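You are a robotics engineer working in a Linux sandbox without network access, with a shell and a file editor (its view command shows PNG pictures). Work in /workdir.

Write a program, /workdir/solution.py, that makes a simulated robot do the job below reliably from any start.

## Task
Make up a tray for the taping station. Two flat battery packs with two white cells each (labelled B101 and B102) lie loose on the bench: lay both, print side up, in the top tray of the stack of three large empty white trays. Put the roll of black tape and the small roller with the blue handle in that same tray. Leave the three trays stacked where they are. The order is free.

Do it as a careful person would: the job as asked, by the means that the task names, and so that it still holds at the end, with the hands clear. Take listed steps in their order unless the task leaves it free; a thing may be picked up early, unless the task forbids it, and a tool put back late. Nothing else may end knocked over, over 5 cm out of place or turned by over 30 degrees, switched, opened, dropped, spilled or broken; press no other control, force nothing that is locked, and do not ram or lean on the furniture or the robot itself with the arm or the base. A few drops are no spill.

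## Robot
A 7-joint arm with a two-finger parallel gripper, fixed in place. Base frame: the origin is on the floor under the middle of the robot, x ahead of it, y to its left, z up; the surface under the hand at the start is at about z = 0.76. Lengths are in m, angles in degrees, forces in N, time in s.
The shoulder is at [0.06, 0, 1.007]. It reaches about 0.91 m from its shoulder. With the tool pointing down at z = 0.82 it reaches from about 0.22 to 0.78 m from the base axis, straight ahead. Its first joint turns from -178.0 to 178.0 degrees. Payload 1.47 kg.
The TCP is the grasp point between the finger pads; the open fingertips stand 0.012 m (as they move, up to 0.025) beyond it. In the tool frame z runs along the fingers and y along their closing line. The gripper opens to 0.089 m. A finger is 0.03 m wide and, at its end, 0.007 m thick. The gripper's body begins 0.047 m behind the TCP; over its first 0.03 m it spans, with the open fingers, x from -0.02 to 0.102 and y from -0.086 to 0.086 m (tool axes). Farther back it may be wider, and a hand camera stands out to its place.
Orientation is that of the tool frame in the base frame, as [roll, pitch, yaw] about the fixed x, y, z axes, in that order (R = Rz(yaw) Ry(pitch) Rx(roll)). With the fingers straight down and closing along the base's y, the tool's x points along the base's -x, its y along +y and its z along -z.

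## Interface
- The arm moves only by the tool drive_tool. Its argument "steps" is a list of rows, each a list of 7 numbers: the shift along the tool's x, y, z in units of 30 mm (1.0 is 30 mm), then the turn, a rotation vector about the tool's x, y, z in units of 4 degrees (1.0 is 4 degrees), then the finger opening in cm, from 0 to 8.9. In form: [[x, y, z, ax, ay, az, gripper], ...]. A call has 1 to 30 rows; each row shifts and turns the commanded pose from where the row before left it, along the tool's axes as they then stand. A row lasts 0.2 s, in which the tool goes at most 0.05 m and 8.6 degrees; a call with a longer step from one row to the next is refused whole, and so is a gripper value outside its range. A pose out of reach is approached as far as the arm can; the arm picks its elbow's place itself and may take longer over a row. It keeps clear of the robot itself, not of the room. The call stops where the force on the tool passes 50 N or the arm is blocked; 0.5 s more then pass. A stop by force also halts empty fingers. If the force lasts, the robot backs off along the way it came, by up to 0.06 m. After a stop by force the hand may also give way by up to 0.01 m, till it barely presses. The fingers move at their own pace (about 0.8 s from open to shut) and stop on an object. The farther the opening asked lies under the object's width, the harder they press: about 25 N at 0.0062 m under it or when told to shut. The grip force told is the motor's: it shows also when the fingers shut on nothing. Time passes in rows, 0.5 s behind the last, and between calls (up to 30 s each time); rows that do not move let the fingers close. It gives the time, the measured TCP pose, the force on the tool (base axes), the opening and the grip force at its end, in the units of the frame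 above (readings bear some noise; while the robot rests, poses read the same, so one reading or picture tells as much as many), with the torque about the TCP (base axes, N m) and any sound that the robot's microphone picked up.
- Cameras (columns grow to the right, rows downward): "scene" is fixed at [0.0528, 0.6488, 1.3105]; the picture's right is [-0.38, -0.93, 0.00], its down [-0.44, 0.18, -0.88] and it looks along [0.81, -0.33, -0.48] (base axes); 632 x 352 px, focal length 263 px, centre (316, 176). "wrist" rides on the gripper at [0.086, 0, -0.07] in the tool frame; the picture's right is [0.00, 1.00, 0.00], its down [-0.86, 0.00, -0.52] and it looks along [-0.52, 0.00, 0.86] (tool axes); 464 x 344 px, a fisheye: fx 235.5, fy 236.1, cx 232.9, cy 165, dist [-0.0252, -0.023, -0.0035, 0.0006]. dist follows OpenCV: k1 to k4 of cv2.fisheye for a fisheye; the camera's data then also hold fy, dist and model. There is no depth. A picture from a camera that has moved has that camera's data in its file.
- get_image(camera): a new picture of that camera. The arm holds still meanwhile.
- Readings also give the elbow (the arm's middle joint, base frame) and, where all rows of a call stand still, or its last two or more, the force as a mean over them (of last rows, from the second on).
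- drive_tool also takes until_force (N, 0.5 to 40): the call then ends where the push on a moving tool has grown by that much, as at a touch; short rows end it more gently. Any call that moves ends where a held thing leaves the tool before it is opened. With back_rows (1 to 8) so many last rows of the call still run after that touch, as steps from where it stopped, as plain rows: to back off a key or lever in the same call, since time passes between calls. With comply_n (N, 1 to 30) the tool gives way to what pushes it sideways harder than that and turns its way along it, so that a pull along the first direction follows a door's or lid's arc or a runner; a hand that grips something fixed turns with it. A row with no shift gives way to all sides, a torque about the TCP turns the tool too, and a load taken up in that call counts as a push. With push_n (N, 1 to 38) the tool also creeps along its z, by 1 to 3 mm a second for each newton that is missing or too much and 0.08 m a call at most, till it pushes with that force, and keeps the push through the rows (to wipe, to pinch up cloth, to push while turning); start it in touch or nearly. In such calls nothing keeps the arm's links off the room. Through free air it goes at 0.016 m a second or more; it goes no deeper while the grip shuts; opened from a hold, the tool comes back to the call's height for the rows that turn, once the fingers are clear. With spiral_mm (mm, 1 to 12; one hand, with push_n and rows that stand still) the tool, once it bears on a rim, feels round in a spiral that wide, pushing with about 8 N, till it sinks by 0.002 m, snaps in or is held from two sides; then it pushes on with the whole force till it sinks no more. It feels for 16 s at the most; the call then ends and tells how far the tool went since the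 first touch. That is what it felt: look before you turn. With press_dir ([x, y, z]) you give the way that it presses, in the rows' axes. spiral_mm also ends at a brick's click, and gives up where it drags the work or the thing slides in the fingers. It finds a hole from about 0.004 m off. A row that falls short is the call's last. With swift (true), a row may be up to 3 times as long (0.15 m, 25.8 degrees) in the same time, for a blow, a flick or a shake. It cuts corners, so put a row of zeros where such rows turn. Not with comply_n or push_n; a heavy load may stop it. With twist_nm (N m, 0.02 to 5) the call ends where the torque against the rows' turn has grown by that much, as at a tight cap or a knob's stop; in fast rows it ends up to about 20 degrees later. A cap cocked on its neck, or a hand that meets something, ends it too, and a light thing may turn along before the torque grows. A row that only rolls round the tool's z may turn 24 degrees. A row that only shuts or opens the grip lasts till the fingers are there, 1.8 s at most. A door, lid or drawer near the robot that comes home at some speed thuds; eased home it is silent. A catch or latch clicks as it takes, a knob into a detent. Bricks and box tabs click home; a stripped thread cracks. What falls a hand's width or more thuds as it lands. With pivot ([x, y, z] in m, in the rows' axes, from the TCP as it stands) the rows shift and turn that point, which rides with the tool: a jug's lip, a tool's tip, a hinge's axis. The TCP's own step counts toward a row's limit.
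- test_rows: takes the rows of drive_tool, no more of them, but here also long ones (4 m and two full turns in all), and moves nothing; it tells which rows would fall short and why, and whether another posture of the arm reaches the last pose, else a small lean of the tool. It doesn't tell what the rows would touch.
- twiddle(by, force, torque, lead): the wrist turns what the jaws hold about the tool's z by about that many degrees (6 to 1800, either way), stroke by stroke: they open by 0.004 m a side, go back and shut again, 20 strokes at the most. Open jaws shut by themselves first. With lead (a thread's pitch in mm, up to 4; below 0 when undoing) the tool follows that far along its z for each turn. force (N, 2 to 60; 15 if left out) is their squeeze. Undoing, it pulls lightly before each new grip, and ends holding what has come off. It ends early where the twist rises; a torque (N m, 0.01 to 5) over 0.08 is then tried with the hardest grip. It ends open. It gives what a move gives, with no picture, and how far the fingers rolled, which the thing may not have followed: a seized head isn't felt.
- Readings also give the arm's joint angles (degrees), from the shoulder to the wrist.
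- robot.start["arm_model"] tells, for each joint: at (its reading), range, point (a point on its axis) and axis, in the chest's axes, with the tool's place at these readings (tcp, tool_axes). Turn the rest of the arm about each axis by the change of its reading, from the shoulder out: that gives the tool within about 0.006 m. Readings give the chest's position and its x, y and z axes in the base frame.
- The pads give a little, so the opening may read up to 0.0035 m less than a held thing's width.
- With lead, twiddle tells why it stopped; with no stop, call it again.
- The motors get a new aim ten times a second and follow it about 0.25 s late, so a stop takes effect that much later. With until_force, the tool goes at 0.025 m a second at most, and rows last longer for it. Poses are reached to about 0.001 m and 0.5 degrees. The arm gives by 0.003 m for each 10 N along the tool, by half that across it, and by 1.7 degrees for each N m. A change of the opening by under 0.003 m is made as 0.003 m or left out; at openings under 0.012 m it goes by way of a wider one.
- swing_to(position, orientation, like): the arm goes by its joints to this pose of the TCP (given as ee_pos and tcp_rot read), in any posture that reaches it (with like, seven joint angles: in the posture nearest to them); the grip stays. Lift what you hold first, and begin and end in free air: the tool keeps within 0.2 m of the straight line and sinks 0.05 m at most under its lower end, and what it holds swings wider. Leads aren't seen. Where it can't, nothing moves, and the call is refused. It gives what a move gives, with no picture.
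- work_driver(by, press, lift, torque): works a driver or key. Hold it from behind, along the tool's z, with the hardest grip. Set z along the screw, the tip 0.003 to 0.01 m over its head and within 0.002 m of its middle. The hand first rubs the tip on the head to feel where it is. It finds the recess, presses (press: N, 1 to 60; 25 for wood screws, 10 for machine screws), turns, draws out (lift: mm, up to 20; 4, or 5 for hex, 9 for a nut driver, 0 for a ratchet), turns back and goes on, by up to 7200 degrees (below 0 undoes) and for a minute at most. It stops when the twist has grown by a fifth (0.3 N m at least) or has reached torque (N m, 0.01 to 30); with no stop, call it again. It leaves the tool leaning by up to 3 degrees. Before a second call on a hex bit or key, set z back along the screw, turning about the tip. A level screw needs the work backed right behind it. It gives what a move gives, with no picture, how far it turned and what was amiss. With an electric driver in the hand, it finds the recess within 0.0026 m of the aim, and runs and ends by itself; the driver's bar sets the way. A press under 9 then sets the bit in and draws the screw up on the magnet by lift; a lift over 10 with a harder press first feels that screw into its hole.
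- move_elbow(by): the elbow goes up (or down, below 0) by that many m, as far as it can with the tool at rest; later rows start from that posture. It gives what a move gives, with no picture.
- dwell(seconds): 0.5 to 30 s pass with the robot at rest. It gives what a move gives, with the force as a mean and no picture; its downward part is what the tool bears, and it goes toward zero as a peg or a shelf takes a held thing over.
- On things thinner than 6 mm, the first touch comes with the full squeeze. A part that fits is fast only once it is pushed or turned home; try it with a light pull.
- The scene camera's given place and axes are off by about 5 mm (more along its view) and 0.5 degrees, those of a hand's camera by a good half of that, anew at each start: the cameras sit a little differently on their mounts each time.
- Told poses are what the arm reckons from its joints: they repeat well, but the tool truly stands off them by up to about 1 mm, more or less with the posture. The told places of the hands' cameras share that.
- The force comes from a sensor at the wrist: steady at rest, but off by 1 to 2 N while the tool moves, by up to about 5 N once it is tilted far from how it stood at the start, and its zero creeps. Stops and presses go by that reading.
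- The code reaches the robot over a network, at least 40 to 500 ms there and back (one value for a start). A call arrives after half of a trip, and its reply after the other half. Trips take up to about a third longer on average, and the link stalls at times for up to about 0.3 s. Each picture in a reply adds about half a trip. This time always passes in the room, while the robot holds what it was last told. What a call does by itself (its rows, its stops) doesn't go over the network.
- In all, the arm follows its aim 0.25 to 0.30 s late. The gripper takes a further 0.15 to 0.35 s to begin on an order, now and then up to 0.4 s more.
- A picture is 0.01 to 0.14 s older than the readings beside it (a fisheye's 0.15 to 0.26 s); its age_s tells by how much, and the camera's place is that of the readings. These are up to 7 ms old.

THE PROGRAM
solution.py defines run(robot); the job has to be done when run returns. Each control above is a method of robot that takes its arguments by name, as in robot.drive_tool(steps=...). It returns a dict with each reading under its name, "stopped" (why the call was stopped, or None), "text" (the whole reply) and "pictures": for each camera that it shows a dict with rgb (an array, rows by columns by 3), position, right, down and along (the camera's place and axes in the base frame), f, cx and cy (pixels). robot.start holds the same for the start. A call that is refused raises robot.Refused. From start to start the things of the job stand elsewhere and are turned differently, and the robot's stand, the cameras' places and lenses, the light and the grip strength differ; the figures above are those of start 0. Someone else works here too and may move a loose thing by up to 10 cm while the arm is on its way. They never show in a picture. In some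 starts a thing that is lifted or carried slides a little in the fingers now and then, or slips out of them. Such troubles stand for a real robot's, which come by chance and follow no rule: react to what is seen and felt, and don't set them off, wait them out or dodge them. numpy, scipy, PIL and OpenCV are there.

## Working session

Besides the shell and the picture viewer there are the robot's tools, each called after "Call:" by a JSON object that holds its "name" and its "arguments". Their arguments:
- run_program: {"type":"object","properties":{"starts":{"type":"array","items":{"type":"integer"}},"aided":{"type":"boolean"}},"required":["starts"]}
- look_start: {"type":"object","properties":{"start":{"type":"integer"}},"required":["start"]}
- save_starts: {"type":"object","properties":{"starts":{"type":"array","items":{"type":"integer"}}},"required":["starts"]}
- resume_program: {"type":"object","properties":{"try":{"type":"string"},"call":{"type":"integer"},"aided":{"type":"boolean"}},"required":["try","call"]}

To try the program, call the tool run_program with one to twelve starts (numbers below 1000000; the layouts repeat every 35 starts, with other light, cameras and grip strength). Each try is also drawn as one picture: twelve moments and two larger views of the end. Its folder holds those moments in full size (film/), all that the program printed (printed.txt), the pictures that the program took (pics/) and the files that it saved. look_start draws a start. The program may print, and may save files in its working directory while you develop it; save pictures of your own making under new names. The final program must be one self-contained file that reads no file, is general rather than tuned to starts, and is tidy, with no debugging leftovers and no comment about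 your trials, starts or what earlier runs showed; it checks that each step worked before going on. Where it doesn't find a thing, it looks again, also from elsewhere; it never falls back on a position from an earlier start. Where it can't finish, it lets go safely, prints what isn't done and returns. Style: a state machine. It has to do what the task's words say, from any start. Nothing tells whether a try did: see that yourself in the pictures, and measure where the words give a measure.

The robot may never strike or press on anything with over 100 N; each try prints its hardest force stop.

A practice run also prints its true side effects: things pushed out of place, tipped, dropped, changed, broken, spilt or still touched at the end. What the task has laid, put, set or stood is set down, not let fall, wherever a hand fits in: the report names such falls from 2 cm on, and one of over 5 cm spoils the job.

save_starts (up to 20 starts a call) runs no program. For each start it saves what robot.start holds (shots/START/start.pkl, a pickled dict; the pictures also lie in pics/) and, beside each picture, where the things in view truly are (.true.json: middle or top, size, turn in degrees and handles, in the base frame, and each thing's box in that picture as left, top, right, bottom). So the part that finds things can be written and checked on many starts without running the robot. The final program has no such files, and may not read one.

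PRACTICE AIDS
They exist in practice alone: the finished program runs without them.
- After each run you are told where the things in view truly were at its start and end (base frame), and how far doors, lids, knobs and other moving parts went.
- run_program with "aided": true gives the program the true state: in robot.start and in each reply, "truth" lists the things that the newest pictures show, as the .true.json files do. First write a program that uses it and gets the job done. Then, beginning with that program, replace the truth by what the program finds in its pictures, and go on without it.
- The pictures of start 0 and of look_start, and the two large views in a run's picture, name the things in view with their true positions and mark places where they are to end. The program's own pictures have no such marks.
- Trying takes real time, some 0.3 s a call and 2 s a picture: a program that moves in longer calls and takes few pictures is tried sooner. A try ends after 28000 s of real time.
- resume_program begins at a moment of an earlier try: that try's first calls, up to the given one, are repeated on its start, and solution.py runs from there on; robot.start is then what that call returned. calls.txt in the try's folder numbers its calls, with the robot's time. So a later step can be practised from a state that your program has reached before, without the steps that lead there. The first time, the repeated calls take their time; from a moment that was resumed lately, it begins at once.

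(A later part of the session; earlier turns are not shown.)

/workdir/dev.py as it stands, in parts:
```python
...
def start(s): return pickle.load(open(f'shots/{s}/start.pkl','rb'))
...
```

```bash
cd /workdir; cat > p1_base.py <<'E'
"""Make up a tray: two battery packs, a roll of tape and a roller go into the top tray.

The tape and the roller are gripped from above. A pack is wider than the jaws, so it is
pushed round and part way over the bench's edge, taken by its faces, stood on its far edge
in a pocket of the tray and let down on the lower finger.

Lengths are in m and angles in radians. The bench frame has its origin on the front edge,
before the tray's middle: u runs to the right, v away from the robot, and z up from the top.
"""
import heapq
from dataclasses import dataclass

import cv2
import numpy as np
from scipy import ndimage
from scipy.optimize import least_squares
from scipy.spatial.transform import Rotation

rad = np.radians
UP = np.array([0.0, 0.0, 1.0])

NOMINAL_TOP = 0.76
FULLY_OPEN = 0.089
FINGER_HALF_WIDTH = 0.015
FINGER_THICKNESS = 0.0063


class Setback(Exception):
    """A step did not work; the state machine decides what to try next."""


class Dropped(Setback):
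    """The held thing has left the fingers."""


# ---------------------------------------------------------------- geometry

def unit(vector):
    vector = np.asarray(vector, float)
    return vector / np.linalg.norm(vector)


def wrap(angle, period=2 * np.pi):
    return (angle + period / 2) % period - period / 2


def heading(azimuth):
    return np.array([np.cos(azimuth), np.sin(azimuth), 0.0])


def azimuth_of(vector):
    return float(np.arctan2(vector[1], vector[0]))


def spin(angle):
    """Rotation about the vertical."""
    c, s = np.cos(angle), np.sin(angle)
    return np.array([[c, -s, 0.0], [s, c, 0.0], [0.0, 0.0, 1.0]])


def turn(rotation_vector):
    return Rotation.from_rotvec(rotation_vector).as_matrix()


def turn_vector(matrix):
    return Rotation.from_matrix(matrix).as_rotvec()


def at_height(point, z):
    return np.array([point[0], point[1], z])


def from_above(azimuth, lean=0.0):
    """Tool axes with a level closing line; fingers and camera lean out towards the azimuth."""
    x = heading(azimuth) * np.cos(lean) + UP * np.sin(lean)
    z = heading(azimuth) * np.sin(lean) - UP * np.cos(lean)
    return np.column_stack([x, np.cross(z, x), z])


def from_side(azimuth, dip, side):
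    """Tool axes with one finger over the other; side 1 has the camera on the left."""
    z = heading(azimuth) * np.cos(dip) - UP * np.sin(dip)
    y = side * (heading(azimuth) * np.sin(dip) + UP * np.cos(dip))
    return np.column_stack([np.cross(y, z), y, z])


def tip_length(opening):
    """How far the fingertips stand beyond the TCP."""
    return float(np.interp(opening, [0.0, 0.02, 0.04, 0.06, 0.08, 0.089],
                           [0.0245, 0.0253, 0.0243, 0.0213, 0.0157, 0.012]))


# ---------------------------------------------------------------- the arm

class Kinematics:
    """The arm's own model, used to choose postures and the ways between them."""

    EASE = np.array([0.0, 0.0, 1.0, 0.0, 0.5, 0.0, 0.0])
    WRIST_SEEDS = rad([(0, 45), (0, -30), (-90, 80), (90, 80)])

    def __init__(self, start):
        model = start["arm_model"]
        chest, origin = np.array(start["chest axes"]).T, np.array(start["chest position"])
        self.zero = rad(model["at"])
        self.low, self.high = rad(model["range"]).T
        self.points = np.array(model["point"]) @ chest.T + origin
        self.axes = np.array([unit(chest @ axis) for axis in model["axis"]])
        self.skews = [np.cross(np.eye(3), axis) for axis in self.axes]
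        self.tcp = chest @ model["tcp"] + origin
        self.tool = turn(turn_vector(chest @ np.array(model["tool_axes"]).T))
        self.shoulder = self.points[0]
        shoulder, elbow, wrist, flange = self.points[[0, 3, 5, 6]]
        self.stretch = np.linalg.norm(elbow - shoulder) + np.linalg.norm(wrist - elbow)
        self.wrist_offset = np.linalg.norm(flange - wrist)
        self.hand_length = np.linalg.norm(self.tcp - flange)

    def forward(self, joints):
        """The TCP's place and axes, its Jacobian and the places of the joints."""
        axes, shift = np.eye(3), np.zeros(3)
        places, directions = [], []
        for point, axis, skew, angle in zip(self.points, self.axes, self.skews, joints - self.zero):
            places.append(axes @ point + shift)
            directions.append(axes @ axis)
            axes = axes @ (np.eye(3) + np.sin(angle) * skew + (1 - np.cos(angle)) * skew @ skew)
            shift = places[-1] - axes @ point
        place, places, directions = axes @ self.tcp + shift, np.array(places), np.array(directions)
        jacobian = np.vstack([np.cross(directions, place - places).T, directions.T])
        return place, axes @ self.tool, jacobian, places

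    def spare_reach(self, place, axes):
        """By how much the arm is short of being stretched out at this pose."""
        flange = place - self.hand_length * axes[:, 2] - self.shoulder
        along = flange @ axes[:, 2]
        across = np.sqrt(max(flange @ flange - along ** 2, 0.0))
        return self.stretch - np.hypot(along, across - self.wrist_offset)

    def strain(self, joints):
        """Residuals that keep the elbow up and the joints off their limits, and their slopes."""
        over = joints - np.clip(joints, self.low + 0.3, self.high - 0.3)
        slopes = np.vstack([np.diag(self.EASE), np.diag(6.0 * (over != 0))])
        return np.concatenate([self.EASE * joints, 6.0 * over]), slopes

    def solve(self, place, axes, seed, relax=25):
        """A posture for the pose near the seed, eased for some steps; None if there is none."""
        joints = np.array(seed, float)
        for step in range(relax + 30):
            here, here_axes, jacobian, _ = self.forward(joints)
            jacobian[3:] *= 0.3
            error = np.concatenate([place - here, 0.3 * turn_vector(axes @ here_axes.T)])
            if step >= relax and np.linalg.norm(error) < 3e-4:
                return joints if self.low[6] + 0.08 < joints[6] < self.high[6] - 0.08 else None
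            strain, slopes = self.strain(joints)
            weight = 1e-4 * (step < relax)
            damping = (2e-5 + weight + 0.1 * error @ error) * np.eye(7)
            change = np.linalg.solve(jacobian.T @ jacobian + weight * slopes.T @ slopes + damping,
                                     jacobian.T @ error - weight * slopes.T @ strain)
            joints += change / max(1.0, np.abs(change).max() / 0.5)
            joints[:6] = np.clip(joints[:6], self.low[:6] + 0.08, self.high[:6] - 0.08)
            joints[6] = wrap(joints[6])
        return None

    def postures(self, place, axes):
        """Postures for the pose as (cost, joints), the easiest first."""
        bearing = azimuth_of(place - self.hand_length * axes[:, 2] - self.shoulder)
        found = []
        for roll, bend in self.WRIST_SEEDS:
            seed = np.array([bearing, 0.5, 0.0, 1.9, roll, bend, 0.0])
            rest = self.forward(seed)[1].T @ axes
            seed[6] = np.arctan2(rest[1, 0] - rest[0, 1], rest[0, 0] + rest[1, 1])
            joints = self.solve(place, axes, seed)
            if joints is not None and self.forward(joints)[3][3, 2] > self.shoulder[2] - 0.02:
                if all(np.abs(joints - other).max() > 0.3 for _, other in found):
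                    found.append((float(np.sum(self.strain(joints)[0] ** 2)), joints))
        return sorted(found, key=lambda entry: entry[0])

    def track(self, first, last, poses, stiffness):
        """Smooth postures along the poses; stiffness weighs tilts about the tool's x, y, z."""
        count = len(poses)
        path = np.linspace(first, last, count + 2)
        bends = 2 * np.eye(count) - np.eye(count, k=1) - np.eye(count, k=-1)
        for _ in range(30):
            matrix = np.kron(bends, np.eye(7)) + 0.1 * np.eye(7 * count)
            pull = path[:-2] - 2 * path[1:-1] + path[2:]
            for i, (place, axes) in enumerate(poses):
                here, here_axes, jacobian, _ = self.forward(path[i + 1])
                weights = np.diag(stiffness) @ axes.T
                strain, slopes = self.strain(path[i + 1])
                rows = np.vstack([60 * jacobian[:3], weights @ jacobian[3:], 0.2 * slopes])
                error = np.concatenate([60 * (place - here),
                                        weights @ turn_vector(axes @ here_axes.T), -0.2 * strain])
                matrix[7 * i:7 * i + 7, 7 * i:7 * i + 7] += rows.T @ rows
                pull[i] += rows.T @ error
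            change = np.linalg.solve(matrix, pull.ravel()).reshape(count, 7)
            path[1:-1] += change / max(1.0, np.abs(change).max() / 0.25)
            path[1:-1] = np.clip(path[1:-1], self.low + 0.06, self.high - 0.06)
            if np.abs(change).max() < 0.005:
                break
        return path

    def thin_out(self, path, tolerance):
        """The postures of a path that straight joint moves need to stay within the tolerance."""
        def marks(joints):
            place, axes, _, _ = self.forward(joints)
            return place + 0.08 * np.vstack([np.zeros(3), axes.T])

        wanted = [marks(joints) for joints in path]
        kept, i = [], 0
        while i < len(path) - 1:
            j = len(path) - 1
            while j > i + 1 and any(np.abs(marks(joints) - wanted[i + k]).max() > tolerance for k, joints
                                    in enumerate(np.linspace(path[i], path[j], j - i + 1))):
                j -= 1
            kept.append(path[j])
            i = j
        return kept


class Arm:
    """Moves in the bench frame, each checked against the readings."""

    def __init__(self, robot):
        self.robot = robot
        self.model = Kinematics(robot.start)
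        self.origin, self.frame = NOMINAL_TOP * UP, np.eye(3)
        self.grip = min(robot.start["opening"], FULLY_OPEN)
        self.least_hold = None
        self._read(robot.start)

    def _read(self, reply):
        self.joints = rad(reply["joint angles"])
        self.opening = reply["opening"]
        self.force = self.frame.T @ reply["ft_force"]
        self.measured = self.frame.T @ (np.array(reply["ee_pos"]) - self.origin)
        self.place = self.measured
        self.axes = self.frame.T @ Rotation.from_euler("xyz", reply["tcp_rot"], degrees=True).as_matrix()
        stopped = reply["stopped"] or ""
        if self.least_hold is not None and self.opening < self.least_hold:
            self.least_hold = None
            raise Dropped("it slipped out of the fingers")
        return stopped

    def _call(self, control, **arguments):
        try:
            return self._read(control(**arguments))
        except self.robot.Refused as refusal:
            raise Setback(f"a move was refused: {refusal}") from refusal

    def move_frame(self, origin, angle):
        """Put the frame's origin at a point of the present frame and turn it by the angle."""
        self.origin, self.frame = self.origin + self.frame @ origin, self.frame @ spin(angle)
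        self.place, self.axes = spin(-angle) @ (self.place - origin), spin(-angle) @ self.axes

    def in_base(self, place, axes):
        return self.origin + self.frame @ place, self.frame @ axes

    def in_bench(self, place, axes):
        return self.frame.T @ (place - self.origin), self.frame.T @ axes

    @property
    def shoulder(self):
        return self.frame.T @ (self.model.shoulder - self.origin)

    def bearing(self, place):
        return azimuth_of(place[:2] - self.shoulder[:2])

    def spare_reach(self, place, axes):
        return self.model.spare_reach(*self.in_base(place, axes))

    def postures(self, place, axes):
        return self.model.postures(*self.in_base(place, axes))

    def follow(self, joints, poses):
        """The posture that the arm drifts into along the poses; None if it can't keep to them."""
        for pose in poses:
            before, joints = joints, self.model.solve(*self.in_base(*pose), joints, relax=0)
            if joints is None or np.abs(joints - before).max() > 1.2:
                return None
        return joints

    def _rows(self, poses, step, swivel):
        rows, reached = [], []
        place, axes = self.place, self.axes
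        for goal, goal_axes in poses:
            twist = turn_vector(axes.T @ goal_axes)
            count = int(max(1, np.ceil(np.linalg.norm(goal - place) / step),
                            np.ceil(np.linalg.norm(twist) / swivel)))
            shift = (goal - place) / count
            for _ in range(count):
                row = [*(axes.T @ shift / 0.03), *(twist / count / rad(4)), min(100 * self.grip, 8.9)]
                rows.append([float(value) for value in row])
                place, axes = place + shift, axes @ turn(twist / count)
                reached.append((place, axes))
        return rows, reached

    def can_glide(self, poses):
        rows, _ = self._rows(poses, 0.03, rad(15))
        return "fall short" not in self.robot.test_rows(steps=rows[:30])["text"]

    def glide(self, poses, step=0.025, swivel=rad(7), touch=None):
        """Go through the poses on straight lines. True if a touch of that force ended it."""
        rows, reached = self._rows(poses, step, swivel)
        options = {} if touch is None else {"until_force": touch}
        for first in range(0, len(rows), 30):
            axes_before = self.axes
            stopped = self._call(self.robot.drive_tool, steps=rows[first:first + 30], **options)
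            place, axes = reached[first:first + 30][-1]
            if "as much as was asked" in stopped:
                if np.allclose(axes, axes_before, atol=1e-6):
                    self.axes = axes
                return True
            if stopped or np.linalg.norm(self.measured - place) > 0.006:
                raise Setback(f"the hand did not get there ({stopped or 'it fell short'})")
            self.place, self.axes = place, axes
        return False

    def shift(self, by, **options):
        return self.glide([(self.place + by, self.axes)], **options)

    def set_grip(self, opening):
        if abs(opening - self.grip) > 1e-4 or abs(opening - self.opening) > 0.003:
            self.grip = opening
            place, axes = self.place, self.axes
            rows, _ = self._rows([(place, axes)] * 3, 1.0, 1.0)
            if not self._call(self.robot.drive_tool, steps=rows):
                self.place, self.axes = place, axes

    def swing(self, joints, via=(), stiffness=(0.2, 0.2, 0.0), tolerance=0.045):
        """Go to the posture by the joints, the TCP keeping to straight lines through the via points."""
        goal, goal_axes = self.in_bench(*self.model.forward(joints)[:2])
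        corners = np.array([self.place, *via, goal])
        lengths = np.concatenate([[0], np.cumsum(np.linalg.norm(np.diff(corners, axis=0), axis=1) + 1e-6)])
        twist = turn_vector(self.axes.T @ goal_axes)
        poses = []
        for share in np.linspace(0, 1, 16)[1:-1]:
            place = np.array([np.interp(share * lengths[-1], lengths, column) for column in corners.T])
            poses.append(self.in_base(place, self.axes @ turn(share * twist)))
        path = self.model.track(self.joints, joints, poses, stiffness)
        for posture in self.model.thin_out(path, tolerance):
            place, axes = self.model.forward(posture)[:2]
            stopped = self._call(self.robot.swing_to, position=place.tolist(),
                                 orientation=Rotation.from_matrix(axes).as_euler("xyz", degrees=True).tolist(),
                                 like=np.degrees(posture).tolist())
            if stopped:
                raise Setback(f"the swing was stopped ({stopped})")
            self.place, self.axes = self.in_bench(place, axes)
E
cat > e5.py <<'E'
def things(d,name): return [x for x in d['truth'] if x['name']==name]
def run(robot):
    a=Arm(robot)
    def probe(R,tag):
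        a.swing(a.postures(np.array([0.50,0.44,0.12]),R)[0][1])
        out=[]
        for g in (0.0,0.03,0.07):
            a.set_grip(g)
            a.shift(-UP*0.13,step=0.005,touch=2);out.append(round(a.measured[2]*1000,1))
            a.shift(UP*0.035)
        print(tag,*out)
        a.shift(UP*0.05)
    for dip in(10,20,30,40,50,60,75,90): probe(from_side(rad(80),rad(dip),1),f'dip {dip}')
    for lean in(-30,-20,45,60): probe(from_above(rad(80),rad(lean)),f'lean {lean}')
E
cat p1_base.py e5.py > solution.py
```

```text
(no output)
```

Call:
{"name": "run_program", "arguments": {"starts": [8], "aided": true}}

```text
start 8: the program crashed; ended at 15 s after 7 calls; force stops 0; side effects: none; picture: runs/010_start8/film.png
truly, at the start (base frame, m): plain battery pack middle [0.611, 0.358, 0.763], turned 89.0 degrees; large tray middle [0.715, -0.095, 0.794], turned -90.0 degrees; plain battery pack middle [0.563, -0.555, 0.763], turned 91.0 degrees; insulating tape middle [0.647, 0.1, 0.769], turned 20.0 degrees; tape roller middle [0.637, -0.351, 0.769], turned -113.0 degrees; large battery tray middle [0.715, -0.095, 0.781], turned -90.0 degrees; large battery tray middle [0.715, -0.095, 0.768], turned -90.0 degrees; tape strip middle [0.732, -0.272, 0.761], turned -89.0 degrees; tape strip middle [0.75, -0.271, 0.761], turned -89.0 degrees
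truly, at the end (base frame, m): plain battery pack middle [0.611, 0.358, 0.763], turned 89.0 degrees; large tray middle [0.715, -0.095, 0.794], turned -90.0 degrees; plain battery pack middle [0.563, -0.555, 0.763], turned 91.0 degrees; insulating tape middle [0.647, 0.1, 0.769], turned 20.0 degrees; tape roller middle [0.637, -0.351, 0.769], turned -113.0 degrees; lead of pack b one zero two middle [0.55, 0.434, 0.762], turned to -0.9 degrees (shut 0.0, open 90.0); laid tape strip middle [0.573, 0.411, 0.766], turned 89.0 degrees; laid tape strip middle [0.595, 0.637, 0.808], turned -86.0 degrees; plain battery pack middle [0.552, 0.686, 0.805], turned -86.0 degrees; finished tray middle [0.656, 0.694, 0.807], turned -87.0 degrees; battery tray middle [0.655, 0.694, 0.794], turned -87.0 degrees; battery tray middle [0.656, 0.694, 0.781], turned -87.0 degrees; battery tray middle [0.655, 0.694, 0.768], turned -87.0 degrees; carrier pad middle [0.842, 0.228, 0.771], turned -90.0 degrees; laptop base middle [0.842, 0.228, 0.788], turned -90.0 degrees
truly, parts that move: lead of pack b one zero two turns from 0 (shut) to 90 (open) degrees: -0.9 at the start, -0.9 to -0.9 on the way, -0.9 at the end; lead of pack b one zero seven turns from 0 (shut) to 90 (open) degrees: -0.4 at the start, -0.4 to -0.4 on the way, -0.4 at the end; left margin of the part-used tape sheet turns from 0 (shut) to 90 (open) degrees: -0 at the start, -0 to -0 on the way, -0 at the end
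Traceback (most recent call last):
  File "solution.py", line 358, in run
    for dip in(10,20,30,40,50,60,75,90): probe(from_side(rad(80),rad(dip),1),f'dip {dip}')
                                         ~~~~~^^^^^^^^^^^^^^^^^^^^^^^^^^^^^^^^^^^^^^^^^^^^
  File "solution.py", line 354, in probe
    a.shift(-UP*0.13,step=0.005,touch=2);out.append(round(a.measured[2]*1000,1))
    ~~~~~~~^^^^^^^^^^^^^^^^^^^^^^^^^^^^^
  File "solution.py", line 317, in shift
    return self.glide([(self.place + by, self.axes)], **options)
           ~~~~~~~~~~^^^^^^^^^^^^^^^^^^^^^^^^^^^^^^^^^^^^^^^^^^^
  File "solution.py", line 312, in glide
    raise Setback(f"the hand did not get there ({stopped or 'it fell short'})")
<run_path>.Setback: the hand did not get there (stopped in row 12: the arm was blocked (hand on something outside); the commanded pose is now the measured one)
```

```bash
cd /workdir; sed -i 's/(10,20,30,40/(27,33,40/; s/(-30,-20,45,60)/(-20,45,58)/' e5.py; cat p1_base.py e5.py > solution.py; sed -i 's/np.array(\[0.50,0.44,0.12\])/np.array([0.49,0.30 if R[2,0]<-.1 else 0.44,0.10])/' solution.py
```

```text
(no output)
```

Call:
{"name": "run_program", "arguments": {"starts": [8], "aided": true}}

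```text
start 8: the program ran to its end; ended at 231 s after 119 calls; force stops 0; side effects: none; picture: runs/011_start8/film.png
truly, at the start (base frame, m): plain battery pack middle [0.611, 0.358, 0.763], turned 89.0 degrees; large tray middle [0.715, -0.095, 0.794], turned -90.0 degrees; plain battery pack middle [0.563, -0.555, 0.763], turned 91.0 degrees; insulating tape middle [0.647, 0.1, 0.769], turned 20.0 degrees; tape roller middle [0.637, -0.351, 0.769], turned -113.0 degrees; large battery tray middle [0.715, -0.095, 0.781], turned -90.0 degrees; large battery tray middle [0.715, -0.095, 0.768], turned -90.0 degrees; tape strip middle [0.732, -0.272, 0.761], turned -89.0 degrees; tape strip middle [0.75, -0.271, 0.761], turned -89.0 degrees
truly, at the end (base frame, m): plain battery pack middle [0.611, 0.358, 0.763], turned 89.0 degrees; large tray middle [0.715, -0.095, 0.794], turned -90.0 degrees; plain battery pack middle [0.563, -0.555, 0.763], turned 91.0 degrees; insulating tape middle [0.647, 0.1, 0.769], turned 20.0 degrees; tape roller middle [0.637, -0.351, 0.769], turned -113.0 degrees; lead of pack b one zero two middle [0.55, 0.434, 0.762], turned to -0.9 degrees (shut 0.0, open 90.0); laid tape strip middle [0.573, 0.411, 0.766], turned 89.0 degrees; lead of pack b one zero seven middle [0.62, 0.616, 0.804], turned to -0.4 degrees (shut 0.0, open 90.0); laid tape strip middle [0.595, 0.637, 0.808], turned -86.0 degrees; plain battery pack middle [0.552, 0.686, 0.805], turned -86.0 degrees; finished tray middle [0.656, 0.694, 0.807], turned -87.0 degrees; battery tray middle [0.655, 0.694, 0.794], turned -87.0 degrees; battery tray middle [0.656, 0.694, 0.781], turned -87.0 degrees; battery tray middle [0.655, 0.694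, 0.768], turned -87.0 degrees; left margin of the part-used tape sheet middle [0.674, 0.695, 0.802], turned to -0.0 degrees (shut 0.0, open 90.0); tape strip middle [0.701, 0.715, 0.803], turned 3.0 degrees
truly, parts that move: lead of pack b one zero two turns from 0 (shut) to 90 (open) degrees: -0.9 at the start, -0.9 to -0.9 on the way, -0.9 at the end; lead of pack b one zero seven turns from 0 (shut) to 90 (open) degrees: -0.4 at the start, -0.4 to -0.4 on the way, -0.4 at the end; left margin of the part-used tape sheet turns from 0 (shut) to 90 (open) degrees: -0 at the start, -0 to -0 on the way, -0 at the end
dip 27 29.3 38.9 49.7
dip 33 22.9 34.7 47.9
dip 40 21.7 34.2 45.6
dip 50 23.0 33.7 41.4
dip 60 24.7 33.1 37.7
dip 75 25.7 30.5 29.5
dip 90 25.5 26.1 20.0
lean -20 29.0 29.5 23.7
lean 45 29.1 29.4 24.9
lean 58 26.7 26.9 23.9
```

```bash
cd /workdir; cat > e6.py <<'E'
import pickle
def things(d,name): return [x for x in d['truth'] if x['name']==name]
def run(robot):
    a=Arm(robot);out=[]
    def snap(tag):
        d=robot.get_image(camera='wrist');out.append((tag,d['pictures']['wrist'],d['truth'],a.in_base(a.place,a.axes)));return d
    def go(p,R):
        P=a.postures(p,R)
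        if not P: return False
        z=max(p[2],a.place[2],0.15)
        a.swing(P[0][1],[at_height(a.place,z),at_height(p,z)]);return True
    def view(t,h,tag,az=None):
        az=a.bearing(t) if az is None else az
        for lean in(0.35,0.55,0.75):
            R=from_above(az,lean);cam=at_height(t,h)-heading(az)*h*np.tan(lean-0.35);p=cam-R@[0.086,0,-0.07]
            if a.spare_reach(p,R)>0.02 and go(p,R): return snap(tag)
        print('no view',tag)
    for az in(0,0.9):
        go(at_height(a.shoulder,0.39)+heading(az)*0.36,from_above(az,0.75));snap('survey')
    t=things(robot.start,'large tray')[0];c=np.array(t['centre']);az=rad(t['yaw']+90);n=heading(az);u=heading(az-np.pi/2)
    view(c-0.02*n,0.42,'tray',az)
    view(c+0.02*n,0.22,'fingers',az)
    view(c-0.14*n-0.38*u,0.42,'left')
    T=things(robot.start,'insulating tape')+sorted(things(robot.start,'plain battery pack'),key=lambda t:t['centre']@u)+things(robot.start,'tape roller')
    for i,t in enumerate(T):
        if i==2: view(c-0.14*n+0.42*u,0.42,'right')
        view(np.array(t['centre']),0.24 if 'pack' in t['name'] else 0.21,t['name'].split()[-1])
    pickle.dump(out,open('data.pkl','wb'))
E
cat p1_base.py e6.py > solution.py
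```

```text
(no output)
```

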